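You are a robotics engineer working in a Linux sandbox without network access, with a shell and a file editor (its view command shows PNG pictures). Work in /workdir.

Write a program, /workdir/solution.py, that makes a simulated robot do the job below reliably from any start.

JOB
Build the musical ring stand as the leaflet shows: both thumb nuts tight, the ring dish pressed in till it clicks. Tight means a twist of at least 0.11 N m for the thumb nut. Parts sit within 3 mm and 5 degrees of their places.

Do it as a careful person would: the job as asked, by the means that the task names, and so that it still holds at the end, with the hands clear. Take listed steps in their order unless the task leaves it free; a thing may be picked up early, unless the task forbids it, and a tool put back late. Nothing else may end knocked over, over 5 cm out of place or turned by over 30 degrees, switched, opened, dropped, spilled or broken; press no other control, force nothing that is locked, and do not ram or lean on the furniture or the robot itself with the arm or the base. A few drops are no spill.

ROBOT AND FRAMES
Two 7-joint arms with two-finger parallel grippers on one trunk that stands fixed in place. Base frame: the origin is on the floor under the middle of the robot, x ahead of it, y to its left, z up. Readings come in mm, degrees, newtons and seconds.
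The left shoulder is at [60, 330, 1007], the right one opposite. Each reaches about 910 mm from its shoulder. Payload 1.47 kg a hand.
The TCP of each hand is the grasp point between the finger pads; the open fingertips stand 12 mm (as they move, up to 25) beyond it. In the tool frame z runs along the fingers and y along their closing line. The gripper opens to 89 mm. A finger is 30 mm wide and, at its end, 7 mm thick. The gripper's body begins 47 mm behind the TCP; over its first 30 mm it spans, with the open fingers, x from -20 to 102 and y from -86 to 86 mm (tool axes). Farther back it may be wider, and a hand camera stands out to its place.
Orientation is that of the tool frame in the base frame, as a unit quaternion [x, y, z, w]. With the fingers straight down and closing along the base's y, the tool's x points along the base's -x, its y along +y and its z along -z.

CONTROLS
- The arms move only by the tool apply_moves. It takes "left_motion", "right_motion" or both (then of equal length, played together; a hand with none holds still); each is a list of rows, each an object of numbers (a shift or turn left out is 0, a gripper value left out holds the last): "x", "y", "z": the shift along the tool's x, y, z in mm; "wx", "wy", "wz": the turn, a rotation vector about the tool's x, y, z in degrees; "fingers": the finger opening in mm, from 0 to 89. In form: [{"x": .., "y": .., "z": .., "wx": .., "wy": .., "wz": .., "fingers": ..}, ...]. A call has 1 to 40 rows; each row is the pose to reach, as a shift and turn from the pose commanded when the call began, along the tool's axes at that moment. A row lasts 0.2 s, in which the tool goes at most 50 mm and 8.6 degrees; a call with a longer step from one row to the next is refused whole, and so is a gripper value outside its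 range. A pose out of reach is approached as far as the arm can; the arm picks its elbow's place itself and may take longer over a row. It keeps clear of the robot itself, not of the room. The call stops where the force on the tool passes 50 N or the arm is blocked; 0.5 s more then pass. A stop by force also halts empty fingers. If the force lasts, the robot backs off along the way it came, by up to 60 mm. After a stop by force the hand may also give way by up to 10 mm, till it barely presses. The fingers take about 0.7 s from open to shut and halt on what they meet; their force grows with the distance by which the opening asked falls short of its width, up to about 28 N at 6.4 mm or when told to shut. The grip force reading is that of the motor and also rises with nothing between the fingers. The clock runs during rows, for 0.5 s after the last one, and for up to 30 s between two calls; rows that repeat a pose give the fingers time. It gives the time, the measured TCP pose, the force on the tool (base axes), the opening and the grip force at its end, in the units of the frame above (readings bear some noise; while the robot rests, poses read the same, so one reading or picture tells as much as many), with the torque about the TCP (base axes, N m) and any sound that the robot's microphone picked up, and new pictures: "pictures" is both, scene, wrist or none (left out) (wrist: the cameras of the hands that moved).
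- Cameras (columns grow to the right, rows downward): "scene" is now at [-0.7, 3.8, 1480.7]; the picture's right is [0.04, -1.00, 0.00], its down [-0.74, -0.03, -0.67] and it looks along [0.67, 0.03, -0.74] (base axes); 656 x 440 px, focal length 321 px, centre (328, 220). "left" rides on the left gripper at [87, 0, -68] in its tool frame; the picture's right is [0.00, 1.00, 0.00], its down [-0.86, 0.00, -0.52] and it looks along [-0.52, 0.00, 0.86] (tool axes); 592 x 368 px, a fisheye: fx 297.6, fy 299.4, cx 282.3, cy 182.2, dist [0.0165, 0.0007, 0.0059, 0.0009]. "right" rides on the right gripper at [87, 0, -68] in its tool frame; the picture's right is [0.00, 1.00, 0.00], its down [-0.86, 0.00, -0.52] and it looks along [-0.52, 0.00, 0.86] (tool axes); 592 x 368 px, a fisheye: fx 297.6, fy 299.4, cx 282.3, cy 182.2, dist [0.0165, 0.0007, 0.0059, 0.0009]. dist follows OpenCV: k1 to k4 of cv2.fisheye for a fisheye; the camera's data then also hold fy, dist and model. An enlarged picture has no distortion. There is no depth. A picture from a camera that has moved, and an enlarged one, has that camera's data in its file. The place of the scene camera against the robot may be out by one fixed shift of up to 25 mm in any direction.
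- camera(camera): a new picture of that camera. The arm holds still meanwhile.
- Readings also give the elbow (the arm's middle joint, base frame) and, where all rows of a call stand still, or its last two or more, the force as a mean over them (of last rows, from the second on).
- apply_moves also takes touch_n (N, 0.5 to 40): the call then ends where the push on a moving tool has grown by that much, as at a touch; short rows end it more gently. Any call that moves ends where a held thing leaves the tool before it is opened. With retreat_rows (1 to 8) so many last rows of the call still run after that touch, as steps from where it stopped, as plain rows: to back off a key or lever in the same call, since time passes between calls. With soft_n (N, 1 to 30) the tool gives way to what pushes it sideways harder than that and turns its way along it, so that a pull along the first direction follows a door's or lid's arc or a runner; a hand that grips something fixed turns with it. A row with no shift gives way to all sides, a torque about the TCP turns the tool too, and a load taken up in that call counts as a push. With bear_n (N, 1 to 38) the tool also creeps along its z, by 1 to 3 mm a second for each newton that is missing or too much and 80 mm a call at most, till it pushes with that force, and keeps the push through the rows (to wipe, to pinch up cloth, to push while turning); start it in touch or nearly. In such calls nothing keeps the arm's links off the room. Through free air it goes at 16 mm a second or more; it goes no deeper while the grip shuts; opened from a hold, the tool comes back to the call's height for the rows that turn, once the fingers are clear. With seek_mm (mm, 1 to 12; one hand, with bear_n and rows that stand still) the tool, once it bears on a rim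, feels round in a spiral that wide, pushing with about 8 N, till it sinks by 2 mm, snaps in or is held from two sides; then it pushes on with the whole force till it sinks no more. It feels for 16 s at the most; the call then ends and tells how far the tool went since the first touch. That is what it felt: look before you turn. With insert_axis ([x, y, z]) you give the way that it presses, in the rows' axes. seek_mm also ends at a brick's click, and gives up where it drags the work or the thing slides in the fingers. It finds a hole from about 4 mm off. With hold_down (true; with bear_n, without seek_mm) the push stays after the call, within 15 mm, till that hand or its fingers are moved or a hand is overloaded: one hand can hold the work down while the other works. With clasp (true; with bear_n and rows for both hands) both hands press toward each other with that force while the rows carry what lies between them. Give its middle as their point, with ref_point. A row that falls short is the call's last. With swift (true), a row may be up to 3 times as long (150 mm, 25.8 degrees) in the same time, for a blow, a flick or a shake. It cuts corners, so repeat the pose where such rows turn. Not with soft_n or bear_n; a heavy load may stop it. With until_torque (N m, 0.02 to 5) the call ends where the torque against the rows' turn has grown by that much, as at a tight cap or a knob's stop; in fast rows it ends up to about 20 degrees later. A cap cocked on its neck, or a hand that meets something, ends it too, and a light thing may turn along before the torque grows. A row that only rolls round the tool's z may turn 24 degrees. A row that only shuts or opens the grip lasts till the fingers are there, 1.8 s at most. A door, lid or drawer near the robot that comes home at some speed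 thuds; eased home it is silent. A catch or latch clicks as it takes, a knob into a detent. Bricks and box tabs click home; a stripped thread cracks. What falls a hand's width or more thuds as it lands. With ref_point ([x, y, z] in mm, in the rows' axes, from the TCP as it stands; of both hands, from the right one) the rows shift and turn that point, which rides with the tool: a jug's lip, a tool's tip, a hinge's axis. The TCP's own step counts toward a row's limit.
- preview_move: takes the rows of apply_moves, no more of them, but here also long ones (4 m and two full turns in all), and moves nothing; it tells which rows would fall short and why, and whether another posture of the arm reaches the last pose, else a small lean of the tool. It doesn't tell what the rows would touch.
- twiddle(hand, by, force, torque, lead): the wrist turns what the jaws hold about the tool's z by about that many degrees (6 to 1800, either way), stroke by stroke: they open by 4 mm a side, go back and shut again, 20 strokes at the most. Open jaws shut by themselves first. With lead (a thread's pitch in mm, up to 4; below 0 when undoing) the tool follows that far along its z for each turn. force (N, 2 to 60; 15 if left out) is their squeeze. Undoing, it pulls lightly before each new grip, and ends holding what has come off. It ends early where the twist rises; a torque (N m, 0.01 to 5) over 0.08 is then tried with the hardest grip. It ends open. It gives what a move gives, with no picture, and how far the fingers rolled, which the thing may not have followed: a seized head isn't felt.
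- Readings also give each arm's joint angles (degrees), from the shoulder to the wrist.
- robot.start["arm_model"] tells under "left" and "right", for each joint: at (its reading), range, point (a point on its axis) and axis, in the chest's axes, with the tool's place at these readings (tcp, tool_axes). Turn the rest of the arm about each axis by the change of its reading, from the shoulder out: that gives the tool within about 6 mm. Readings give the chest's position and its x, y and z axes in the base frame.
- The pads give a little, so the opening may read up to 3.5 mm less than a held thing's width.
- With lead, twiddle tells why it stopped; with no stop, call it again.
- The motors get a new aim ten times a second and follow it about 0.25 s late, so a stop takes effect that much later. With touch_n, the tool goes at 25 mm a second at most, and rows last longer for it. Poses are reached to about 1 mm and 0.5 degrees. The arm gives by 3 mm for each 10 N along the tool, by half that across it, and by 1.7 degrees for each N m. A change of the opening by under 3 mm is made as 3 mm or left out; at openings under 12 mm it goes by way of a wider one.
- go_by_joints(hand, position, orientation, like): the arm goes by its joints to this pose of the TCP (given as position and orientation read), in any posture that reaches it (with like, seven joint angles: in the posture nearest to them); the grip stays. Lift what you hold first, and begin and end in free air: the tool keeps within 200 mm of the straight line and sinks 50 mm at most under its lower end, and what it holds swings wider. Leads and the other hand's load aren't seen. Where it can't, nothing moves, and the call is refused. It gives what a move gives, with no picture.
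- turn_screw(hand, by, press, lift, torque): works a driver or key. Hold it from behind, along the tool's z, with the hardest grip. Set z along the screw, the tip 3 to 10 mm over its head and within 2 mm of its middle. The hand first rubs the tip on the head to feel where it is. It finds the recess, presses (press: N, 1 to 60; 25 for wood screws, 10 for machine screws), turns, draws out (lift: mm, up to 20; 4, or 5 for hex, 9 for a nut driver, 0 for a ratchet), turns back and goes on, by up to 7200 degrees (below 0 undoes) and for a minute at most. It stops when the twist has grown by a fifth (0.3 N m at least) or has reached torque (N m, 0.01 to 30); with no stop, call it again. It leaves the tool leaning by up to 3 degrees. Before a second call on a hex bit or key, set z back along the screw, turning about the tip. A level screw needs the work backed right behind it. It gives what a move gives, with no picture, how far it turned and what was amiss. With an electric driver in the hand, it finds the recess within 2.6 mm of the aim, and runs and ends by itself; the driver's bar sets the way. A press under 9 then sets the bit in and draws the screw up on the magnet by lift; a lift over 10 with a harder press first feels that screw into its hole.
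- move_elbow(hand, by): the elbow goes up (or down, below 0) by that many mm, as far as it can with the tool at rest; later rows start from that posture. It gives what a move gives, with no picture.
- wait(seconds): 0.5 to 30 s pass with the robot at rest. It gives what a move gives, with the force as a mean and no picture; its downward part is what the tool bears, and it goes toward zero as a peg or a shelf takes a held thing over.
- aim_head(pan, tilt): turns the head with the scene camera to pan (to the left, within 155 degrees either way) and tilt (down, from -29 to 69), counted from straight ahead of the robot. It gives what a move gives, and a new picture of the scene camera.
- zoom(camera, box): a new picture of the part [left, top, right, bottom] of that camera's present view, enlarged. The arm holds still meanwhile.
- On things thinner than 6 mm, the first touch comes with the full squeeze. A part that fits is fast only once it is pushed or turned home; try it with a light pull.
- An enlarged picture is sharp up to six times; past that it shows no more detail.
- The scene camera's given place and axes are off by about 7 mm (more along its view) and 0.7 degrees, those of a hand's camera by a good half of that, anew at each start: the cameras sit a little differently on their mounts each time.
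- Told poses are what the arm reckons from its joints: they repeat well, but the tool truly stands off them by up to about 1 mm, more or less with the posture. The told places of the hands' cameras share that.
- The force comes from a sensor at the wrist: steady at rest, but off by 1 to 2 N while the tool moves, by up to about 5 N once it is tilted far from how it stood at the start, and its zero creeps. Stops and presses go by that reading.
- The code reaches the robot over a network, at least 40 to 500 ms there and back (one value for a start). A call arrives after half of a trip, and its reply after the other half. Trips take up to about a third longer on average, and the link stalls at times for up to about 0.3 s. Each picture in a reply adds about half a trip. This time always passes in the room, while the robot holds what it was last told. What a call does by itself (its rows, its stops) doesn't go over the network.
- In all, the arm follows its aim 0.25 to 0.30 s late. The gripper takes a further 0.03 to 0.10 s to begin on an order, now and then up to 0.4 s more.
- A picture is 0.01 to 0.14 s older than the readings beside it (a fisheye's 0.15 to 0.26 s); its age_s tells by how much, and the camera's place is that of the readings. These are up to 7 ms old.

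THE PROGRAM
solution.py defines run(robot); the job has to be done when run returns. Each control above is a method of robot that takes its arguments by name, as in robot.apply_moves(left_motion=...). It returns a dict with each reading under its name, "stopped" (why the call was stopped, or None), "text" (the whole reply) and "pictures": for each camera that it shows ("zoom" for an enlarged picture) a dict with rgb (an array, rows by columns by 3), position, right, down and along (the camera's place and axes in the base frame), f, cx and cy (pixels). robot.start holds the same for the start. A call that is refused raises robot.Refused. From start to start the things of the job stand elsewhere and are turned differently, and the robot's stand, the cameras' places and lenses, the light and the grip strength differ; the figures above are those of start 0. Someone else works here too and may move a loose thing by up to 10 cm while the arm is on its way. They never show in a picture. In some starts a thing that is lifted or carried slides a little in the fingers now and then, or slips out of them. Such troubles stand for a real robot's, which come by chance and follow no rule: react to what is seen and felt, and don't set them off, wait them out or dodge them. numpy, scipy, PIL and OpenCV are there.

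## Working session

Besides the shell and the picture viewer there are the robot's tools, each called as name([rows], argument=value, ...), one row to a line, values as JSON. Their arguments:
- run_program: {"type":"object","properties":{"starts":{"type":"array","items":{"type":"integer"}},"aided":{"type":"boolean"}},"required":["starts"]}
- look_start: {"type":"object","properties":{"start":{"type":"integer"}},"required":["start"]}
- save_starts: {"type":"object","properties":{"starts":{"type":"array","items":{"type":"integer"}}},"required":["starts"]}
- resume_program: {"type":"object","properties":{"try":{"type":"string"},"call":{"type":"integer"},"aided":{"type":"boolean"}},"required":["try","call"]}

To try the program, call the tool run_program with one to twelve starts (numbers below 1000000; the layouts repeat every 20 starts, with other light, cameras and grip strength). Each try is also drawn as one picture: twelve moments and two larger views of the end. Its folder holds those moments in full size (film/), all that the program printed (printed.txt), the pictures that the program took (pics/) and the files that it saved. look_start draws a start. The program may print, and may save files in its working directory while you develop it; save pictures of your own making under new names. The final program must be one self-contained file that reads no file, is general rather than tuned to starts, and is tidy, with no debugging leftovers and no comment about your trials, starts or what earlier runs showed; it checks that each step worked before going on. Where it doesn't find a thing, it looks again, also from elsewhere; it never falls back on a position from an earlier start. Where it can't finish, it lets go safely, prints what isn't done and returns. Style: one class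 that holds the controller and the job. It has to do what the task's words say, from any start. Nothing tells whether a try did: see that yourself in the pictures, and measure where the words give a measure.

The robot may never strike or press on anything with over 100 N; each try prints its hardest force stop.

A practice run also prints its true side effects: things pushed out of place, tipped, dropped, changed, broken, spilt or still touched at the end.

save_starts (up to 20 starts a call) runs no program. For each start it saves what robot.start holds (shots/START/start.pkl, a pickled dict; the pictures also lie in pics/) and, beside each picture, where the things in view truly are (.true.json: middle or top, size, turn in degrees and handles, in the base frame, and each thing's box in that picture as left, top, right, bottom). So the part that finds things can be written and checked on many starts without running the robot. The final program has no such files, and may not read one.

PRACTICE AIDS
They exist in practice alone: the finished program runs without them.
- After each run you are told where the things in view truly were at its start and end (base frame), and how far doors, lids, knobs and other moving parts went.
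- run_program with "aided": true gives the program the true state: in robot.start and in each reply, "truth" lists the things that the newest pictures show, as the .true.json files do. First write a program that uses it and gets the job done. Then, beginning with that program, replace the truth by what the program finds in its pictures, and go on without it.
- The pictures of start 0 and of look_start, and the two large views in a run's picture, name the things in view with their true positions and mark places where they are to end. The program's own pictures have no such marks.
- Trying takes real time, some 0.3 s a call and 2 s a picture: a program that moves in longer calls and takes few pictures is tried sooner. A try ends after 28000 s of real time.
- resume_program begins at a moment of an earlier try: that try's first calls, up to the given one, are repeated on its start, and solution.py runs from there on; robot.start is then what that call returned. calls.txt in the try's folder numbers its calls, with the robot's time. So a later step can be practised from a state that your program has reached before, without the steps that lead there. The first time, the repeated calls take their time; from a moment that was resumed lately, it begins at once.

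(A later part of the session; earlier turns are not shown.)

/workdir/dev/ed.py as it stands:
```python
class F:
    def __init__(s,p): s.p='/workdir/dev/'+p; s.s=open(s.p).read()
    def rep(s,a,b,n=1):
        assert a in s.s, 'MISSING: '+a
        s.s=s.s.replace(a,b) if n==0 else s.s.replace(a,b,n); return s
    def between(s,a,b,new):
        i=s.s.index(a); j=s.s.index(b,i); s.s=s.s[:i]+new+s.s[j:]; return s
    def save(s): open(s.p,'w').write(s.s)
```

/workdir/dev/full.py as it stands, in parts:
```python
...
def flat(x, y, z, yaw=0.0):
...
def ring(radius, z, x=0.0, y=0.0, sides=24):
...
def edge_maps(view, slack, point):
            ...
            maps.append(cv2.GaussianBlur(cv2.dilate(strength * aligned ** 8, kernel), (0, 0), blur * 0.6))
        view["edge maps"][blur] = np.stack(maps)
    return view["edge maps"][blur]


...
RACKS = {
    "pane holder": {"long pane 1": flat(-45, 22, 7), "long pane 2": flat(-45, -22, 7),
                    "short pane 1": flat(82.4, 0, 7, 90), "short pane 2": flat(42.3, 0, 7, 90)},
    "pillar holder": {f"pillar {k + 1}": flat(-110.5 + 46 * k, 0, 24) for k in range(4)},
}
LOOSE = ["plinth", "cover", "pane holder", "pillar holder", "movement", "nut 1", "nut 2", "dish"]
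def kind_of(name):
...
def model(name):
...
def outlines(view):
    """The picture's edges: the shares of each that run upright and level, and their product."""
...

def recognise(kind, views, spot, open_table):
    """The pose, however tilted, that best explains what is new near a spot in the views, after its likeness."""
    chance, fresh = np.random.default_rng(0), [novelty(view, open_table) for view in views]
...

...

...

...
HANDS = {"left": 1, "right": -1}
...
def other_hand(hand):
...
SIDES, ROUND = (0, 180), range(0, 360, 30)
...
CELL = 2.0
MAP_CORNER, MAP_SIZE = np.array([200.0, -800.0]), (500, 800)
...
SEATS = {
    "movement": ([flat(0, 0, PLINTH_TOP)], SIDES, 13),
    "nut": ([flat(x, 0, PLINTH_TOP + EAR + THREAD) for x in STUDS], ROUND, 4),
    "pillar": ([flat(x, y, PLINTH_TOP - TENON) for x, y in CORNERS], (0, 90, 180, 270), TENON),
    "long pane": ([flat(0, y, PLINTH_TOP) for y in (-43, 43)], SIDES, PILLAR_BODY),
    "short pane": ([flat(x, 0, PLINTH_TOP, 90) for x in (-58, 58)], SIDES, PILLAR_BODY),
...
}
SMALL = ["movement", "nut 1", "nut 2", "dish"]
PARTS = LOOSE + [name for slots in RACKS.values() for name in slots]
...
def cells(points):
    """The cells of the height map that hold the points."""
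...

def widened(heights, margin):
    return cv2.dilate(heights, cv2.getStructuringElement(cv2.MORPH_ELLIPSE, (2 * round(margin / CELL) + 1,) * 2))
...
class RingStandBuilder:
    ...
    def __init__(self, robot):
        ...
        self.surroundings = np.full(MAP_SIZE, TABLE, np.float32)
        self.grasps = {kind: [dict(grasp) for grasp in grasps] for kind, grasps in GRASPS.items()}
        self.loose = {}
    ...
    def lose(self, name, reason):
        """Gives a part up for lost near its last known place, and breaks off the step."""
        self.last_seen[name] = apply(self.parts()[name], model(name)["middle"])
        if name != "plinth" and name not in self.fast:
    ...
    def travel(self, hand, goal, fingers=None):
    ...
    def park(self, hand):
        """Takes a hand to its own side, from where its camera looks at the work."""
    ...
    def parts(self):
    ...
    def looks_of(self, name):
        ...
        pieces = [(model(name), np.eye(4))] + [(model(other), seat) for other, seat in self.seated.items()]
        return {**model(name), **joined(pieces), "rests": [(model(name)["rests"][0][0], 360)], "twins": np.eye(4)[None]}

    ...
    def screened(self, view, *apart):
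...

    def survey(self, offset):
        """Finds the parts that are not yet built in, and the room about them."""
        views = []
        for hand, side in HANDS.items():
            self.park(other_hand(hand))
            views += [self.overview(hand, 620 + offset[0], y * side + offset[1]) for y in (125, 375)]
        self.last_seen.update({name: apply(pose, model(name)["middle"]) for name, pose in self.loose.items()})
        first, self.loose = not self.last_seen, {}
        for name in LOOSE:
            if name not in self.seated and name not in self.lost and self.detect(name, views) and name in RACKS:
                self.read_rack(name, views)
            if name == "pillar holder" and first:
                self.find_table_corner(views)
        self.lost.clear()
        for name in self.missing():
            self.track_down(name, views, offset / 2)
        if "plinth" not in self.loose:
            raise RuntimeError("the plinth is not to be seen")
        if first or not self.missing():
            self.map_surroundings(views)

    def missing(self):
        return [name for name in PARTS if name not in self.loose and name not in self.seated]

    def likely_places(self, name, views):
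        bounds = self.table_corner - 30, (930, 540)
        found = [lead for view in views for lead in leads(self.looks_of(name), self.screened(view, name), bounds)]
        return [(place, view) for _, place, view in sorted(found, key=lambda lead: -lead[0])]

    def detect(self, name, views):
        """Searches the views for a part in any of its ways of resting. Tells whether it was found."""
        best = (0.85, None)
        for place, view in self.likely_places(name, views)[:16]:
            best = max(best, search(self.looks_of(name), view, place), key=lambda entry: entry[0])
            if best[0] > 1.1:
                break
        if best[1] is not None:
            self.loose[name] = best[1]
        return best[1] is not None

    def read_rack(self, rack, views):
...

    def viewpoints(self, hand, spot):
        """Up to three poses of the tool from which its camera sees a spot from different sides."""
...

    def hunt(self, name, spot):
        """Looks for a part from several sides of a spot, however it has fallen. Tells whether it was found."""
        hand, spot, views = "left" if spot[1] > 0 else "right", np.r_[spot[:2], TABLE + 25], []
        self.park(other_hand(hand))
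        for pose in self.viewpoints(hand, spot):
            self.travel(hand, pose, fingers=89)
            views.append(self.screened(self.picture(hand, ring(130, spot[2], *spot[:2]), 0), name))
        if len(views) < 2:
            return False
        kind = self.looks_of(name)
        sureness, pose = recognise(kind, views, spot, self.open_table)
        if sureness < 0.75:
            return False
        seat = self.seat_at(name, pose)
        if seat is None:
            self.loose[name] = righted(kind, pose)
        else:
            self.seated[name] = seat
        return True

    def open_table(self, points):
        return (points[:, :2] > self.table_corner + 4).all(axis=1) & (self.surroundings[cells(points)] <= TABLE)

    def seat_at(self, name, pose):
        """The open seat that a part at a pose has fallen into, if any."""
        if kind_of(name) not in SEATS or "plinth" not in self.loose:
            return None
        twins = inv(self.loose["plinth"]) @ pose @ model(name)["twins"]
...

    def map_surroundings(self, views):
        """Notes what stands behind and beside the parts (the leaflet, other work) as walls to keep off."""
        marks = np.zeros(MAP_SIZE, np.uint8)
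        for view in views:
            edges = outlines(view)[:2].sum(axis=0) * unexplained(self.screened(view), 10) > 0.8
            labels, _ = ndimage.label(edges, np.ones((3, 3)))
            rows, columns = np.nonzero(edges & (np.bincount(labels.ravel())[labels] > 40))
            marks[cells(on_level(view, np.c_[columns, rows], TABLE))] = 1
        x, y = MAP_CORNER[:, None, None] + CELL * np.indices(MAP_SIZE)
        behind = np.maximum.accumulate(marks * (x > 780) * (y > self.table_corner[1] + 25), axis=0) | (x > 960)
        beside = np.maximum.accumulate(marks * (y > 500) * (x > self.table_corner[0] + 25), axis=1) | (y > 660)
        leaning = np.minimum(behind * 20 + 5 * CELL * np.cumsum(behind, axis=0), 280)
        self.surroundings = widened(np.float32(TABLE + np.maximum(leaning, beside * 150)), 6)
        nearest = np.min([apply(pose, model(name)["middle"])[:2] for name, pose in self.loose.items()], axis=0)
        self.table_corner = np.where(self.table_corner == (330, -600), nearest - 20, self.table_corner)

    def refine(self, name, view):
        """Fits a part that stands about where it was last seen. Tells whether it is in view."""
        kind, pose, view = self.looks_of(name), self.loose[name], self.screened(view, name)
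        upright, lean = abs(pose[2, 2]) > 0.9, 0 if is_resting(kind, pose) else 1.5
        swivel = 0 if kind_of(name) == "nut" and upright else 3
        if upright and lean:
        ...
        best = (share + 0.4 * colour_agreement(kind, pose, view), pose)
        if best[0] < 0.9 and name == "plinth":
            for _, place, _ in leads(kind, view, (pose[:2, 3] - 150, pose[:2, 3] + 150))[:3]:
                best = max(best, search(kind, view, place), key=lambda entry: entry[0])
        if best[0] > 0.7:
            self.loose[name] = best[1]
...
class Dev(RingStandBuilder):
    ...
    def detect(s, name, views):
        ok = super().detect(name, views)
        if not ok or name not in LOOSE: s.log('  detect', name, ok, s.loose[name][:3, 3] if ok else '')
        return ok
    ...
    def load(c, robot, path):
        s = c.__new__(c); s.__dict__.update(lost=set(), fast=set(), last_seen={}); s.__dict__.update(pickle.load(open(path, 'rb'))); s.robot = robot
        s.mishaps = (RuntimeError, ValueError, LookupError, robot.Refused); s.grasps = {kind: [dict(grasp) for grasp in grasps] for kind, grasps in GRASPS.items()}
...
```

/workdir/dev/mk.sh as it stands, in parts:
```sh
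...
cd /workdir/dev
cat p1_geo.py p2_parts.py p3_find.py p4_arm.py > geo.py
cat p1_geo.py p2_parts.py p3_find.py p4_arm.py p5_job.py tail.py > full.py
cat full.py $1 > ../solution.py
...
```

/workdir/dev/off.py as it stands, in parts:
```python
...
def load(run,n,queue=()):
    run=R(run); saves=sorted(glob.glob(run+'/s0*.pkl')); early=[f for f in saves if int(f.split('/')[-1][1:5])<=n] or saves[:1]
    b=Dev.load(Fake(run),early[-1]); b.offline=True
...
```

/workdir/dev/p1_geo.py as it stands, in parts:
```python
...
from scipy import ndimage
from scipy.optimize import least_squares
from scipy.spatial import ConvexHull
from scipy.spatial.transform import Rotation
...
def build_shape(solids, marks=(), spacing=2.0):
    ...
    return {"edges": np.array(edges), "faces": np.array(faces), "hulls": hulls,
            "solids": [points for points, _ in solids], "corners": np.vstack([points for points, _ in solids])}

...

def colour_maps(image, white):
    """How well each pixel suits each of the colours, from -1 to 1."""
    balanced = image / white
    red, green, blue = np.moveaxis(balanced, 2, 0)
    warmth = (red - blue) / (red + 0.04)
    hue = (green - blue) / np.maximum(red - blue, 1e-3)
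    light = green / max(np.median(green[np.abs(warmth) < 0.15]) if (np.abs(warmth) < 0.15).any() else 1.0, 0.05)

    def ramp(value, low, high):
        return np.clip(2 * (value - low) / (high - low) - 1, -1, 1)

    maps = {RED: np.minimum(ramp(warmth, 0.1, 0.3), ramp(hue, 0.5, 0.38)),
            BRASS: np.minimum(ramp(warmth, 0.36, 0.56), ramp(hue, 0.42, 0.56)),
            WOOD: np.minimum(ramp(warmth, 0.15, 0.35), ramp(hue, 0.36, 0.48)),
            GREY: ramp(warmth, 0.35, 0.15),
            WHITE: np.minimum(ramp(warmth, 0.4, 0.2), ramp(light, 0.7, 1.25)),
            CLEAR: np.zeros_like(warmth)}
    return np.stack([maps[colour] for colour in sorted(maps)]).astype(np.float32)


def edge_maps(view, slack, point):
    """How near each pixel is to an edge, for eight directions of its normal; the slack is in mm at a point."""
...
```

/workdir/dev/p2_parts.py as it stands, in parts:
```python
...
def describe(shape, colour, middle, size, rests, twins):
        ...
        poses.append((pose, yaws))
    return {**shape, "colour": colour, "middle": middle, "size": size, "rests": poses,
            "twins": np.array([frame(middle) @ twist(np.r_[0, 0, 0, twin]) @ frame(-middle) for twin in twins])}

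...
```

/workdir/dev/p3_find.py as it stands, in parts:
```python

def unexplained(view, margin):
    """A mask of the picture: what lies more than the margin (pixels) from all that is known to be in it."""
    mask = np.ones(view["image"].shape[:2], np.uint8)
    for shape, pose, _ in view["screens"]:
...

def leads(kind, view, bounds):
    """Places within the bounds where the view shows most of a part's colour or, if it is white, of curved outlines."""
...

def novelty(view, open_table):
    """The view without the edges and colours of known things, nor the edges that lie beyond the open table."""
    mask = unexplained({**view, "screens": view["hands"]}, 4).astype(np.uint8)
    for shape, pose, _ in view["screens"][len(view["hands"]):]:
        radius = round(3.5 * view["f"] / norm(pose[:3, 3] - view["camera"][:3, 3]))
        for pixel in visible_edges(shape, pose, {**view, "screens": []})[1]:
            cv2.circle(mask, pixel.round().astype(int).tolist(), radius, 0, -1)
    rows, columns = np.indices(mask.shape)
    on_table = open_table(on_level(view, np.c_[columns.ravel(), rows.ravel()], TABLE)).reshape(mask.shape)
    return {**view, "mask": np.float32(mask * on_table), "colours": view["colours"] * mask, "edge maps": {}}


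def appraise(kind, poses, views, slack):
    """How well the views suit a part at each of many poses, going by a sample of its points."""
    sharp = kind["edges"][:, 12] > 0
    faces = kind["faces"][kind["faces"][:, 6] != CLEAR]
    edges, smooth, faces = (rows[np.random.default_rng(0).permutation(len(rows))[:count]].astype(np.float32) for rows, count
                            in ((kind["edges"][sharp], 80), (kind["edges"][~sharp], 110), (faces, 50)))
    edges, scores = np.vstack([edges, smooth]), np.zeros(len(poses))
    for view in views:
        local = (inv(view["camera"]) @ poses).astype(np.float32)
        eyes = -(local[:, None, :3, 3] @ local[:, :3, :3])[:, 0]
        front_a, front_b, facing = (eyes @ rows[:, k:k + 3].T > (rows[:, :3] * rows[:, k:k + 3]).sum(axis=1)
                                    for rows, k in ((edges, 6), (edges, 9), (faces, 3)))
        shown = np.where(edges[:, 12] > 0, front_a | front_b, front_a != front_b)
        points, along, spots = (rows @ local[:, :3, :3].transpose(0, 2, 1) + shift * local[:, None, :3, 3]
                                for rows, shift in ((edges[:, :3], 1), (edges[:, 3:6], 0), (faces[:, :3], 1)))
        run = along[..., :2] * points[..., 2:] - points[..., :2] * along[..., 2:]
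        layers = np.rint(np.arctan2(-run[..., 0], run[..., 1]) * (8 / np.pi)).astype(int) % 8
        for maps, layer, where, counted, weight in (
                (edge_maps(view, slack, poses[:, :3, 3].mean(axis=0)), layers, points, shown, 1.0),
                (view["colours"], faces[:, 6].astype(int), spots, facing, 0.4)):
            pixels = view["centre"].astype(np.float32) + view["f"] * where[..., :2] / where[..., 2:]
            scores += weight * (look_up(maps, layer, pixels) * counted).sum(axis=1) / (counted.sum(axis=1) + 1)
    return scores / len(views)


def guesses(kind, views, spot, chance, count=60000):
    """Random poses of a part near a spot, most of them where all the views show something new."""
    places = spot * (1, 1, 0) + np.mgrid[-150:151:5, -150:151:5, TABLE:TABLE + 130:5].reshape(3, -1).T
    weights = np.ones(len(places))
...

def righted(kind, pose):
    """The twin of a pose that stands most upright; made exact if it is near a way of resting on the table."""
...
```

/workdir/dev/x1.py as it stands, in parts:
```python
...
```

View /tmp/m.png

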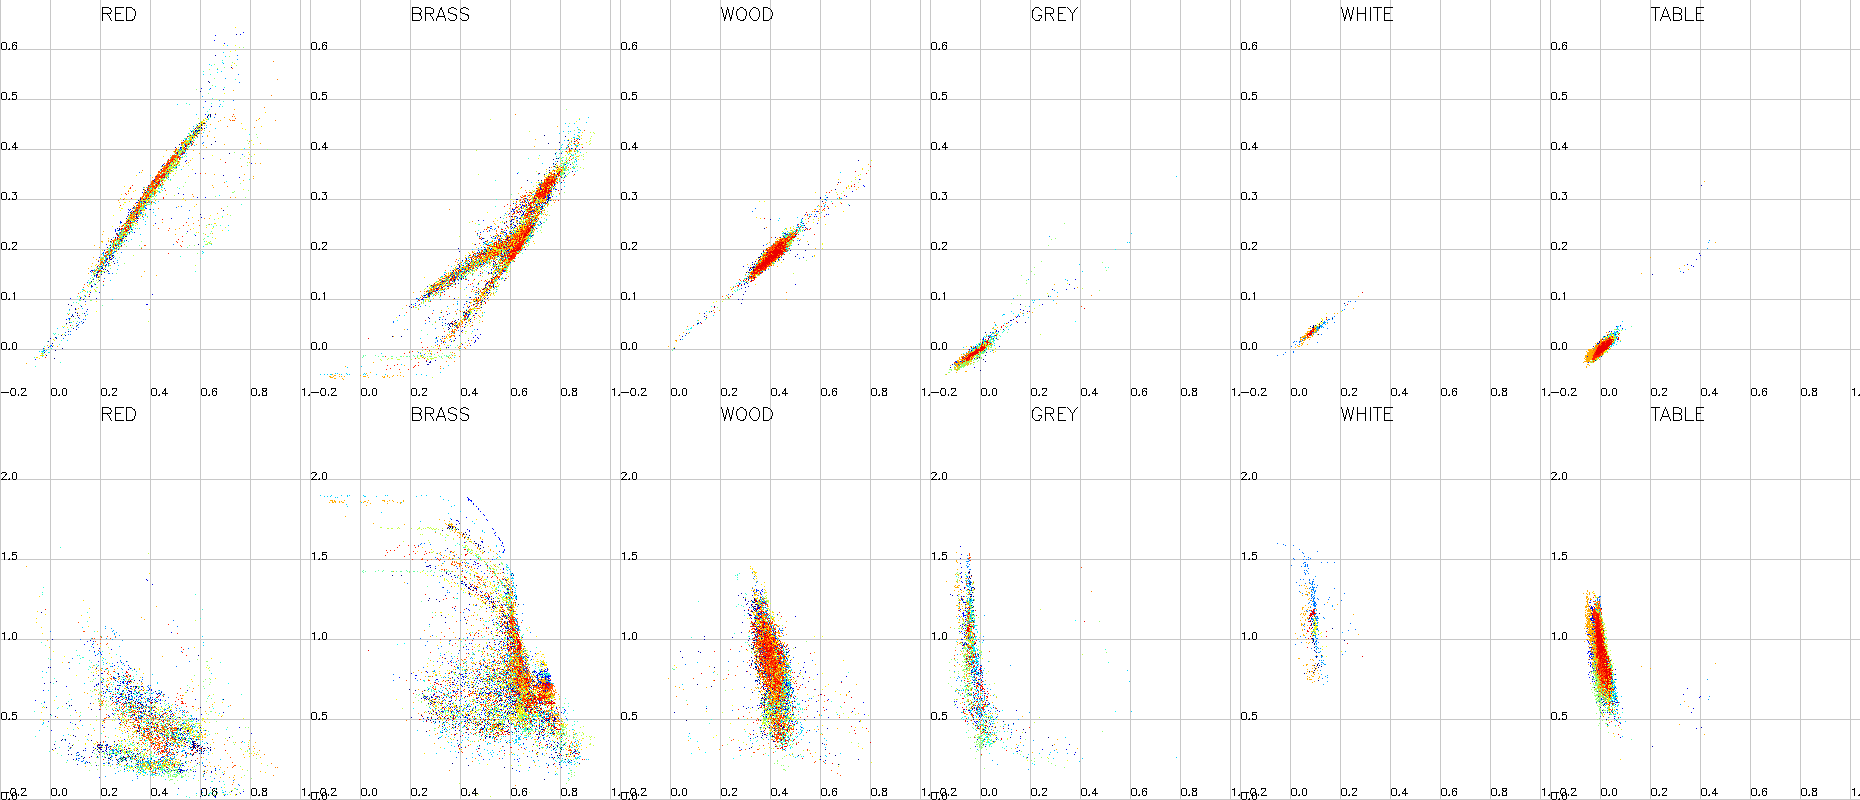

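```bash
cd /workdir/dev; mkdir -p bak6; cp p*.py tail.py bak6/; python3 - <<'E'
from ed import F
f=F('p1_geo.py')
f.rep("from scipy.optimize import least_squares\n","")
f.between("def colour_maps(","def edge_maps(",'''def colour_maps(image, white):
    """How well each pixel suits each of the colours, from -1 to 1. A glare suits none and speaks against none."""
    red, green, blue = np.moveaxis(image / white, 2, 0)
    warmth, redness = (red - blue) / (red + 0.04), (red - green) / (red + 0.04)
    cream = cv2.GaussianBlur(warmth + 0.12 * green, (0, 0), 1)
    greyish = (np.abs(warmth) < 0.1) & (green > 0.5)
    cream -= np.median(cream[greyish]) if greyish.any() else 0.12

    def ramp(value, low, high):
        return np.clip(2 * (value - low) / (high - low) - 1, -1, 1)

    maps = {RED: ramp(redness - 0.52 * warmth, 0.015, 0.055),
            BRASS: ramp(warmth - 1.7 * redness, 0.04, 0.18),
            WOOD: np.minimum(ramp(warmth, 0.15, 0.3), ramp(warmth - 1.7 * redness, 0, 0.05)),
            GREY: ramp(warmth, 0.35, 0.15),
            WHITE: np.min([ramp(cream, 0.02, 0.08), ramp(warmth, 0.3, 0.2), ramp(green, 0.4, 0.6)], axis=0),
            CLEAR: np.zeros_like(warmth)}
    return np.stack([maps[colour] * (image.min(axis=2) < 235) for colour in sorted(maps)]).astype(np.float32)


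''')
f.rep('''"solids": [points for points, _ in solids], "corners": np.vstack([points for points, _ in solids])}''','''"solids": [points for points, _ in solids], "corners": np.vstack([points for points, _ in solids])}''')
f.save()
f=F('p2_parts.py')
f.rep('''"rests": poses,
''','''"rests": poses, "sketches": {},
''').save()
f=F('p3_find.py')
f.between("def leads(","def righted(",'''def novelty(view, open_table):
    """The view without the edges and colours of known things, nor those that lie beyond the open table."""
    clear = unexplained({**view, "screens": view["hands"]}, 4)
    mask = clear.astype(np.uint8)
    for shape, pose, _ in view["screens"][len(view["hands"]):]:
        radius = round(3 * view["f"] / norm(pose[:3, 3] - view["camera"][:3, 3]))
        for pixel in visible_edges(shape, pose, {**view, "screens": []})[1]:
            cv2.circle(mask, pixel.round().astype(int).tolist(), radius, 0, -1)
    rows, columns = np.indices(mask.shape)
    mask = np.float32(mask * open_table(on_level(view, np.c_[columns.ravel(), rows.ravel()], TABLE)).reshape(mask.shape))
    clear = cv2.blur(np.float32(clear), (41, 41), borderType=cv2.BORDER_CONSTANT)
    return {**view, "mask": mask, "clear": np.maximum(0, 3 * clear[None] - 2), "colours": view["colours"] * mask, "edge maps": {}}


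def camera_facing(kind, sight):
    """A view of a part, in its own frame, from a direction and with nothing in the way."""
    return {"camera": frame(kind["middle"] + 400 * sight, Rotation.align_vectors([-sight], [Z])[0].as_matrix()),
            "f": 400, "centre": 300, "image": np.empty((600, 600, 0)), "screens": []}


def surround(kind, camera, points, normals):
    """Points just outside a part's outline, beside its edge points; all is in the part's frame."""
    eye, aside = camera[:3, 3], 3 * normals @ camera[:3, :2].T
    beside = np.vstack([points + aside, points - aside])
    return beside[~hidden(eye + 3 * (beside - eye), eye, kind["hulls"], 1.5)]


def sketch(kind, index):
    """Samples of what shows of a part from one of the sights: edges, coloured faces and what surrounds it."""
    if index not in kind["sketches"]:
        view = camera_facing(kind, SIGHTS[index])
        points, _, normals = visible_edges(kind, np.eye(4), view)
        spots, colours = visible_faces(kind, np.eye(4), view)
        beside = surround(kind, view["camera"], points, normals)
        groups = (np.c_[points, normals @ view["camera"][:3, :2].T], np.c_[spots, np.outer(colours, X)], np.c_[beside, beside])
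        kind["sketches"][index] = np.float32(np.vstack([rows[np.linspace(0, len(rows) - 1, count).astype(int)]
                                                        for rows, count in zip(groups, (64, 24, 24))]))
    return kind["sketches"][index]


def appraise(kind, poses, views, slack):
    """How well the views suit a part at each of many poses, to within the slack (mm)."""
    scores, weights = np.zeros(len(poses)), np.full(len(poses), 0.2)
    middles = poses[:, :3, :3] @ kind["middle"] + poses[:, :3, 3]
    for view in views:
        weight = look_up(view["clear"], 0, project(view, middles))
        shown = weight > 0
        if not shown.any():
            continue
        local = np.float32(inv(view["camera"]) @ poses[shown])
        sights = ((view["camera"][:3, 3] - middles[shown])[:, None] @ poses[shown, :3, :3])[:, 0]
        indices, which = np.unique((sights @ SIGHTS.T).argmax(axis=1), return_inverse=True)
        rows = np.array([sketch(kind, index) for index in indices])[which]
        back = np.ascontiguousarray(local[:, :3, :3].transpose(0, 2, 1))
        points, normals = rows[..., :3] @ back + local[:, None, :3, 3], rows[:, :64, 3:] @ back
        pixels = np.float32(view["centre"]) + np.float32(view["f"]) * points[..., :2] / points[..., 2:]
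        layers = np.rint(np.arctan2(normals[..., 1], normals[..., 0]) * np.float32(8 / np.pi)).astype(int) % 8
        edges = look_up(edge_maps(view, slack, middles[shown].mean(axis=0)), layers, pixels[:, :64])
        inside = look_up(view["colours"], rows[:, 64:88, 3].astype(int), pixels[:, 64:88])
        outside = np.maximum(0, look_up(view["colours"], kind["colour"], pixels[:, 88:]))
        scores[shown] += weight[shown] * (edges.mean(axis=1) + 0.5 * inside.mean(axis=1) - 0.7 * outside.mean(axis=1))
        weights += weight
    return scores / weights


def guesses(kind, views, places, upset, chance, count=40000):
    """Random poses of a part at some of the places, most of them where the views show something new."""
    evidence, weights = np.zeros(len(places)), np.full(len(places), 1e-3)
    for view in views:
        signs = edge_maps(view, 1, places.mean(axis=0)).max(axis=0) + 2 * (view["colours"][kind["colour"]] > 0.5)
        blur = kind["size"] / 4 * view["f"] / norm(places.mean(axis=0) - view["camera"][:3, 3])
        pixels = project(view, places)
        weight = look_up(view["clear"], 0, pixels)
        evidence += weight * np.log(look_up(cv2.GaussianBlur(np.float32(signs), (0, 0), blur)[None], 0, pixels) + 0.01)
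        weights += weight
    odds = np.exp(3 * evidence / weights) * np.minimum(weights, 1) ** 3
    middles = chance.choice(places, count, p=odds / odds.sum()) + chance.uniform(-2.5, 2.5, (count, 3))
    rests = np.array([rest for rest, _ in kind["rests"]])[chance.integers(len(kind["rests"]), size=count)]
    leans = chance.choice((0, 15, 120), (count, 1)) * upset
    turns = (Rotation.from_rotvec(np.outer(chance.uniform(0, 360, count), Z), True)
             * Rotation.from_rotvec(chance.normal(size=(count, 3)) * leans, True))
    middles[:, 2] = np.where(leans[:, 0] > 0, middles[:, 2], rests[:, 2] @ np.r_[kind["middle"], 1])
    poses = np.tile(np.eye(4), (count, 1, 1))
    poses[:, :3, :3] = turns.as_matrix() @ rests[:, :3, :3]
    poses[:, :3, 3] = middles - poses[:, :3, :3] @ kind["middle"]
    return poses


def variations(kind, poses, slack, upset, chance):
    """The poses, each shifted a little and turned about one of its points; now and then it is turned far."""
    count, reach = len(poses), norm(kind["corners"] - kind["middle"], axis=1).max()
    pivots = np.where(chance.random((count, 1)) < 0.5, kind["middle"], chance.choice(kind["edges"][:, :3], count))
    pivots = (poses[:, :3, :3] @ pivots[..., None])[..., 0] + poses[:, :3, 3]
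    tipped = upset & (chance.random(count) < 0.7)
    steps = chance.normal(size=(count, 6)) * slack * np.repeat((1, 70 / reach), 3) * (chance.random((count, 6)) < 0.5)
    steps[~tipped, 2:5] = 0
    axes = np.where(tipped[:, None], poses[np.arange(count), :3, chance.integers(3, size=count)], Z)
    far = np.where(chance.random(count) < 0.5, chance.choice((-90, 90, 180), count), chance.normal(size=count) * 30)
    turns = Rotation.from_rotvec(steps[:, 3:] + axes * (far * (chance.random(count) < 0.25))[:, None], True).as_matrix()
    change = np.tile(np.eye(4), (count, 1, 1))
    change[:, :3, :3], change[:, :3, 3] = turns, steps[:, :3] + pivots - (turns @ pivots[..., None])[..., 0]
    return change @ poses


def distinct(kind, poses, size):
    """The poses but for those that are much like an earlier one, going by the part's middle and its spread."""
    spread = np.cov(kind["faces"][:, :3].T)
    turns = poses[:, :3, :3]
    lean = turns @ (kind["faces"][:, :3].mean(axis=0) - kind["middle"])
    marks = np.c_[turns @ kind["middle"] + poses[:, :3, 3], 3 * lean,
                  (turns @ spread @ turns.transpose(0, 2, 1)).reshape(-1, 9) / np.sqrt(np.trace(spread))]
    apart, kept = distance_matrix(marks, marks) > size, []
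    for k in range(len(poses)):
        if apart[k, kept].all():
            kept.append(k)
    return poses[kept]


def candidates(kind, views, places, upset):
    """A few poses of a part, resting or (if it may be upset) any at all, that suit what is new in the views."""
    chance, outline = np.random.default_rng(0), kind["corners"][ConvexHull(kind["corners"]).vertices]

    def judged(poses, slack):
        poses[:, 2, 3] += np.maximum(0, TABLE - 2 - (poses[:, 2, :3] @ outline.T + poses[:, 2, 3:]).min(axis=1))
        return np.concatenate([appraise(kind, some, views, slack) for some in np.array_split(poses, len(poses) // 2000 + 1)])

    slacks = np.geomspace(np.clip(kind["size"] / 12, 2.5, 7), 1.2, 4)
    poses = guesses(kind, views, places, upset, chance, 50000 if upset else 15000)
    scores, rounds = judged(poses, slacks[0]), 5 if upset else 2
    for slack, count in zip(np.repeat(slacks, rounds), np.geomspace(200, 5, 4 * rounds).astype(int)):
        seeds = distinct(kind, poses[np.argsort(-scores)[:1000]], slack)[:count]
        trials = variations(kind, np.repeat(seeds, 1000 * rounds // count, axis=0), slack, upset, chance)
        trials = trials.reshape(len(seeds), -1, 4, 4)
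        trials[:, 0] = seeds
        scores = judged(trials.reshape(-1, 4, 4), slack).reshape(len(seeds), -1)
        poses, scores = trials[np.arange(len(seeds)), scores.argmax(axis=1)], scores.max(axis=1)
    return list(poses)


def likeness(kind, pose, view, share):
    """How surely a view shows a part at a fitted pose (1 or more is sure), and how much of the part it shows."""
    camera = inv(pose) @ view["camera"]
    points, _, normals = visible_edges(kind, pose, view)
    whole = visible_edges(kind, np.eye(4), camera_facing(kind, (camera[:3, 3] - kind["middle"]) / norm(camera[:3, 3] - kind["middle"])))
    beside = project(view, apply(pose, surround(kind, camera, points, normals)))
    outside = np.maximum(0, look_up(view["colours"], kind["colour"], beside)) * look_up(view["mask"][None], 0, beside)
    return share + 0.4 * colour_agreement(kind, pose, view) - 0.5 * outside.sum() / (len(outside) + 1), len(points) / len(whole[0])


def verify(kind, pose, views, spread):
    """How surely the views together show a part near a pose, and the pose fitted to them."""
    pose = fit(kind, pose, views, spread, 3, frame(apply(pose, kind["middle"])))[0]
    singles = [(view, *fit(kind, pose, [view], (1, 1, 1, 0, 0, 0), 2)) for view in views]
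    sureness, showing = np.transpose([likeness(kind, single, view, share) for view, single, share in singles])
    return sureness @ showing / max(showing.sum(), 0.8), pose


''')
f.rep('''

def unexplained(''','''

SIGHTS = np.array([(np.sqrt(1 - z * z) * np.cos(2.4 * k), np.sqrt(1 - z * z) * np.sin(2.4 * k), z)
                   for k, z in enumerate(np.linspace(-0.997, 0.997, 320))])


def unexplained(''')
f.save()
f=F('p1_geo.py'); f.rep("from scipy.spatial import ConvexHull","from scipy.spatial import ConvexHull, distance_matrix").save()
E
sh mk.sh x1.py; cat /workdir/shots/1/pics/*scene.true.json | head -c 900; ls /workdir/shots/1/pics
```

```text
{"time_s": 0.0, "things": [{"name": "wooden plinth", "centre": [524.0, 102.0, 757.0], "size": [150.0, 120.0, 34.0], "yaw": 166.0, "tilt": 0, "foot_top_z": [740.0, 774.0], "box": [326, 192, 380, 242]}, {"name": "music movement", "centre": [488.0, -180.0, 749.0], "size": [92.0, 42.0, 19.0], "yaw": -155.0, "tilt": 0, "foot_top_z": [740.0, 759.0], "box": [431, 235, 451, 263]}, {"name": "pillar", "centre": [645.0, -36.0, 803.0], "size": [17.0, 17.0, 77.0], "yaw": -93.0, "tilt": 0, "foot_top_z": [764.0, 841.0], "box": [400, 179, 409, 196]}, {"name": "pillar", "centre": [643.0, -82.0, 803.0], "size": [17.0, 17.0, 77.0], "yaw": -93.0, "tilt": 0, "foot_top_z": [764.0, 841.0], "box": [414, 183, 424, 200]}, {"name": "pillar", "centre": [640.0, -128.0, 803.0], "size": [17.0, 17.0, 77.0], "yaw": -93.0, "tilt": 0, "foot_top_z": [764.0, 841.0], "box": [428, 187, 439, 203]}, {"name": "pillar", "centre":000_left.json
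000_left.png
000_left.true.json
000_right.json
000_right.png
000_right.true.json
000_scene.json
000_scene.png
000_scene.true.json
```

```bash
cd /workdir/dev; python3 - <<'E'
from ed import F
f=F('p1_geo.py')
f.rep('view["edge maps"][blur] = np.stack(maps)','view["edge maps"].clear()\n        view["edge maps"][blur] = np.stack(maps)').save()
f=F('p3_find.py')
f.between("def likeness(","def righted(",'''def likeness(kind, pose, view, share):
    """How surely a view shows a part at a fitted pose (1 or more is sure), and how much of the part it shows."""
    camera = inv(pose) @ view["camera"]
    sight = camera[:3, 3] - kind["middle"]
    points, _, normals = visible_edges(kind, pose, view)
    whole = visible_edges(kind, np.eye(4), camera_facing(kind, sight / norm(sight)))[0]
    sureness = share + 0.4 * colour_agreement(kind, pose, view)
    if "new colours" in view and len(points):
        beside = project(view, apply(pose, surround(kind, camera, points, normals)))
        sureness -= 0.6 * np.maximum(0, look_up(view["new colours"], kind["colour"], beside)).sum() / (len(beside) + 1)
    return sureness, len(points) / len(whole)


def verify(kind, pose, views, spread):
    """How surely the views together show a part near a pose, and the pose fitted to them."""
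    pose = fit(kind, pose, views, spread, 3, frame(apply(pose, kind["middle"])))[0]
    singles = [(view, *fit(kind, pose, [view], (1, 1, 1, 0, 0, 0), 2)) for view in views]
    sureness, showing = np.transpose([likeness(kind, single, view, share) for view, single, share in singles])
    return sureness @ showing / max(showing.sum(), 0.8), pose


def recognise(kind, views, open_table, places, upset, hints=()):
    """The pose of a part, at one of the places or near one of the hints, that the views show most surely."""
    fresh = [novelty(view, open_table) for view in views]
    poses = candidates(kind, fresh, places, upset)
    views = [{**view, "new colours": new["colours"]} for view, new in zip(views, fresh)]
    results = [verify(kind, pose, views, (3, 3, 3, 4, 4, 4) if upset else (3, 3, 0.5, 0, 0, 4)) for pose in poses]
    results += [verify(kind, pose, views, (1.5, 1.5, 2, 1.5, 1.5, 1.5)) for pose in hints]
    return max(results, key=lambda result: result[0])


''').save()
f=F('p5_job.py')
f.between("    def survey(self, offset):","    def viewpoints(",'''    def survey(self, offset):
        """Checks that the known parts are where they were, and finds the others and the room about them."""
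        views = []
        for hand, side in HANDS.items():
            self.park(other_hand(hand))
            views += [self.overview(hand, 620 + offset[0], y * side + offset[1]) for y in (125, 375)]
        self.take_stock(views)
        for name in self.missing():
            self.track_down(name, views, offset / 2)
        if "plinth" not in self.loose:
            raise RuntimeError("the plinth is not to be seen")
        if not self.missing():
            self.map_surroundings(views)

    def take_stock(self, views):
        for name, pose in list(self.loose.items()):
            others = [self.screened(view, name) for view in views]
            if verify(self.looks_of(name), pose, others, (1.5, 1.5, 0.5, 0, 0, 1))[0] < 0.6:
                self.last_seen[name] = self.loose.pop(name)
        for name in LOOSE:
            if name == "movement" and not self.mapped and set(LARGE) <= set(self.loose):
                self.find_table_corner(views)
                self.map_surroundings(views)
            if name in self.missing() and name not in self.lost:
                self.detect(name, views)
            if name in RACKS and name in self.loose:
                self.read_rack(name, views)

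    def missing(self):
        return [name for name in PARTS if name not in self.loose and name not in self.seated]

    def search(self, name, views, places, upset, hints=()):
        """How surely the views show a part at one of the places, and its pose, turned as it was if it can be."""
        kind, views = self.looks_of(name), [self.screened(view, name) for view in views]
        places = places[self.open_table(places)]
        sureness, pose = recognise(kind, views, self.open_table, places, upset, hints)
        if name in LARGE and name in self.last_seen and pose[:3, 0] @ self.last_seen[name][:3, 0] < 0:
            pose = pose @ flat(0, 0, 0, 180)
        return sureness, pose

    def detect(self, name, views):
        """Searches the whole table for a part in any of its ways of resting. Tells whether it was found."""
        sureness, pose = self.search(name, views, block((330, -600), (930, 540), 20, 20), False)
        if sureness > SURE:
            self.loose[name] = pose
        return sureness > SURE

    def read_rack(self, rack, views):
        """Finds which way round a holder stands and which of the missing parts are in it."""
        views, trials = [self.screened(view) for view in views], []
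        wanted = {name: slot for name, slot in RACKS[rack].items() if name in self.missing() and name not in self.lost}
        for yaw in SIDES:
            holder = self.loose[rack] @ flat(0, 0, 0, yaw)
            seen = {name: verify(model(name), holder @ slot, views, (1, 1, 0.5, 0, 0, 1)) for name, slot in wanted.items()}
            trials.append((holder, {name: pose for name, (sureness, pose) in seen.items() if sureness > SURE - 0.1}))
        self.loose[rack], found = max(trials, key=lambda trial: len(trial[1]))
        self.loose.update(found)

    def track_down(self, name, views, offset):
        """Looks closely for a missing part where it was last, and then where the table shows something like it."""
        middle = model(name)["middle"]
        if name in self.last_seen and self.hunt(name, apply(self.last_seen[name], middle) + offset):
            return
        self.hunt(name, apply(self.search(name, views, block((330, -600), (930, 540), 5, 95), True)[1], middle))

''')
f.between("    def hunt(self","    def open_table(",'''    def hunt(self, name, spot):
        """Looks for a part from several sides of a spot, however it has fallen. Tells whether it was found."""
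        hand, spot, views = "left" if spot[1] > 0 else "right", np.r_[spot[:2], TABLE + 25], []
        self.park(other_hand(hand))
        for pose in self.viewpoints(hand, spot):
            self.travel(hand, pose, fingers=89)
            views.append(self.picture(hand, ring(130, spot[2], *spot[:2]), 0))
        return len(views) > 1 and self.identify(name, views, spot)

    def identify(self, name, views, spot):
        """Searches close views of a spot for a part, also in its seats and its holder. Tells whether it was found."""
        hints = [self.loose[rack] @ slot for rack in RACKS for other, slot in RACKS[rack].items()
                 if rack in self.loose and kind_of(other) == kind_of(name)]
        hints += list(self.loose["plinth"] @ self.open_seats(name)) if "plinth" in self.loose and kind_of(name) in SEATS else []
        hints = [hint for hint in hints + [self.last_seen.get(name, np.eye(4))] if norm(hint[:3, 3] - spot) < 150]
        hints = distinct(model(name), np.array(hints), 3) if hints else ()
        sureness, pose = self.search(name, views, block(spot[:2] - 150, spot[:2] + 150, 5, 125), True, hints)
        if sureness > SURE:
            self.lost.discard(name)
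            seat = self.seat_at(name, pose)
            if seat is None:
                self.loose[name] = righted(self.looks_of(name), pose)
            else:
                self.seated[name] = seat
        return sureness > SURE

''')
f.rep('''def widened(''','''def block(corner, other, low, high):
    """Points that fill the room between two corners on the table and two heights over it."""
    return np.mgrid[corner[0]:other[0]:5, corner[1]:other[1]:5, TABLE + low:TABLE + high + 1:5].reshape(3, -1).T


def widened(''')
f.rep('SMALL = [','SURE = 0.75\nLARGE = ["plinth", "cover", "pane holder", "pillar holder"]\nSMALL = [')
f.rep('''self.last_seen[name] = apply(self.parts()[name], model(name)["middle"])''','''self.last_seen[name] = self.parts()[name]''')
f.rep('''        self.grasps = {kind:''','''        self.mapped = False
        self.grasps = {kind:''')
f.between("    def map_surroundings(","    def refine(",'''    def map_surroundings(self, views):
        """Notes what stands behind and beside the parts (the leaflet, other work) as walls to keep off."""
        marks, long_marks = np.zeros((2, *MAP_SIZE), np.uint8)
        for view in views:
            edges = outlines(view)[:2].sum(axis=0) * unexplained(self.screened(view), 10) > 0.8
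            labels, _ = ndimage.label(edges, np.ones((3, 3)))
            spans = np.array([0] + [max(side.stop - side.start for side in sides) for sides in ndimage.find_objects(labels)])
            for layer, least in ((marks, 15), (long_marks, 130)):
                rows, columns = np.nonzero(spans[labels] > least)
                layer[cells(on_level(view, np.c_[columns, rows], TABLE))] = 1
        x, y = MAP_CORNER[:, None, None] + CELL * np.indices(MAP_SIZE)
        behind = np.maximum.accumulate(long_marks * (x > 780) * (y > self.table_corner[1] + 25), axis=0) | (x > 960)
        beside = np.maximum.accumulate(marks * (y > 500) * (x > self.table_corner[0] + 25), axis=1) | (y > 660)
        leaning = np.minimum(behind * 20 + 5 * CELL * np.cumsum(behind, axis=0), 280)
        self.surroundings = widened(np.float32(TABLE + np.maximum(leaning, beside * 150)), 6)
        self.mapped = True
        if not self.missing():
            nearest = np.min([apply(pose, model(name)["middle"])[:2] for name, pose in self.loose.items()], axis=0)
            self.table_corner = np.where(self.table_corner == (330, -600), nearest - 20, self.table_corner)

''')
f.rep('''        if best[0] < 0.9 and name == "plinth":
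            for _, place, _ in leads(kind, view, (pose[:2, 3] - 150, pose[:2, 3] + 150))[:3]:
                best = max(best, search(kind, view, place), key=lambda entry: entry[0])
''','''        if best[0] < 0.8 and name == "plinth":
            self.last_seen[name] = self.loose[name]
            elsewhere = self.search(name, [view], block(pose[:2, 3] - 130, pose[:2, 3] + 130, 20, 20), False)
            best = max(best, elsewhere, key=lambda entry: entry[0])
''')
f.rep('''"rests": [(model(name)["rests"][0][0], 360)], "twins": np.eye(4)[None]}''','''"twins": np.eye(4)[None], "sketches": {}}''')
f.save()
f=F('tail.py')
f.rep('''def recognise(kind, views, spot, open_table):
    out = _recognise(kind, views, spot, open_table); LAST['rec'] = (views, out)''','''def recognise(kind, views, *a):
    out = _recognise(kind, views, *a); LAST['rec'] = (views, out)''')
f.rep("if not ok or name not in LOOSE: s.log('  detect', name, ok, s.loose[name][:3, 3] if ok else '')","if not ok or s.seated: s.log('  detect', name, ok, round(LAST['rec'][1][0], 2), LAST['rec'][1][1][:3, 3])")
f.rep("s.__dict__.update(lost=set(), fast=set(), last_seen={});","s.__dict__.update(lost=set(), fast=set(), last_seen={}, mapped=True);")
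f.save()
E
sh mk.sh x1.py
cat > sv.py <<'E'
"""first surveys offline: python3 sv.py run..."""
import sys; sys.path.insert(0,'/workdir/dev')
from off import *
import full
cv2.setNumThreads(1)
def centre(name): c=model(name)['corners']; return (c.max(0)+c.min(0))/2
def truth(run):
    k=int(R(run).split('start')[1])%20; T={}
    for f in glob.glob(f'/workdir/shots/{k}/pics/*.true.json'):
        for t in json.load(open(f))['things']: T[(t['name'],tuple(t['centre']))]=t
    return list(T.values())
def zooms(run): return [int(l.split()[0]) for l in open(R(run)+'/calls.txt') if l.split()[-1]=='zoom']
def first(run):
    n=int(re.search(r'\[(\d+) \d+s\]\s+(survey|detect)',open(R(run)+'/log.txt').read()).group(1))
    ns=[z for z in zooms(run) if z<=n][-4:]; vs=[]
    for k in ns: b,v=view(run,k); vs.append(v)
    b.loose={}; b.seated={}; b.held=None; b.lost=set(); b.last_seen={}; b.mapped=False; b.table_corner=np.array([330.,-600.]); b.surroundings[:]=TABLE
    return b,vs
if __name__=='__main__':
  for run in sys.argv[1:]:
    b,vs=first(run); sure={}; d0=b.detect; t0=time.time()
    def det(name,views): ok=d0(name,views); sure[name]=LAST['rec'][1][0]; return ok
    b.detect=det; b.take_stock(vs); T=truth(run); out=[]
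    for name in LOOSE:
        e=min(norm(apply(b.loose[name],centre(name))-t['centre']) for t in T if kind_of(name) in t['name']) if name in b.loose else -1
        out.append(f"{name[:3]} {sure[name]:.2f}/{e:.0f}"+('^' if 'nut' in name and name in b.loose and abs(b.loose[name][2,2])>.5 else ''))
    P(run[-12:],' '.join(out),b.missing(),b.table_corner,f'{time.time()-t0:.0f}s',flush=True)
    if not b.missing(): b.map_surroundings(vs)
    b.n=int(R(run).split('start')[1])+1000*int(R(run).split('/')[-1][1:3]); b.draw('survey',vs,list(b.parts().items())); np.save(f'sur{b.n}.npy',b.height_map().astype(np.float16))
E
sed -i "s#run=R(run); saves=sorted(glob.glob(run+'/s0\*.pkl'));#run=R(run); saves=sorted(glob.glob(run+'/s0*.pkl')) or sorted(glob.glob('/workdir/runs/029_start101/s0*.pkl'));#" off.py
export OPENBLAS_NUM_THREADS=1; (python3 sv.py 029_start105 029_start101 & python3 sv.py 029_start104 029_start108; wait) 2>&1 | tail -20
```

```text
029_start104 pli 0.77/405 cov 0.55/-1 pan 1.12/2 pil 1.31/3 mov 1.10/2 nut 1.06/2 nut 1.06/3 dis 1.01/3 ['cover', 'long pane 1', 'long pane 2', 'short pane 2'] [ 330. -600.] 24s
029_start105 pli 1.30/1 cov 1.29/1 pan 1.25/1 pil 1.33/0 mov 1.09/0 nut 1.08/1 nut 0.99/1 dis 0.06/-1 ['dish'] [ 464. -416.] 25s
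Traceback (most recent call last):
  File "/workdir/dev/sv.py", line 25, in <module>
    e=min(norm(apply(b.loose[name],centre(name))-t['centre']) for t in T if kind_of(name) in t['name']) if name in b.loose else -1
      ~~~^^^^^^^^^^^^^^^^^^^^^^^^^^^^^^^^^^^^^^^^^^^^^^^^^^^^^^^^^^^^^^^^^^^^^^^^^^^^^^^^^^^^^^^^^^^^^^
ValueError: min() iterable argument is empty
Traceback (most recent call last):
  File "/workdir/dev/sv.py", line 25, in <module>
    e=min(norm(apply(b.loose[name],centre(name))-t['centre']) for t in T if kind_of(name) in t['name']) if name in b.loose else -1
      ~~~^^^^^^^^^^^^^^^^^^^^^^^^^^^^^^^^^^^^^^^^^^^^^^^^^^^^^^^^^^^^^^^^^^^^^^^^^^^^^^^^^^^^^^^^^^^^^^
ValueError: min() iterable argument is empty
```

```bash
cd /workdir/dev; sed -i "s/for t in T if kind_of(name) in t\['name'\]) if name/for t in T+[dict(name=name,centre=0)] if kind_of(name) in t['name']) if name/" sv.py; cat > /tmp/t6.py <<'E'
import sys; sys.path.insert(0,'/workdir/dev')
from sv import *
ims=[]
for run,k,cols in (('029_start104',2,(RED,WHITE)),('029_start105',2,(BRASS,WHITE))):
    b,vs=first(run); v=vs[k]
    ims.append(np.hstack([v['rgb'][:,:,::-1]]+[cv2.cvtColor(np.uint8(127+127*v['colours'][c]),cv2.COLOR_GRAY2BGR) for c in cols]))
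h=np.load('/tmp/off/sur29105.npy').astype(float)
im=np.uint8(np.clip(255-(h-740)*2-40*(h>740),0,255))[80:390,100:692][::-1,::-1]
row=np.zeros((310,1776,3),np.uint8); row[:,:592]=im[...,None]
cv2.imwrite('/tmp/m.png',np.vstack(ims+[row]))
E
python3 /tmp/t6.py
```

```text
(no output)
```

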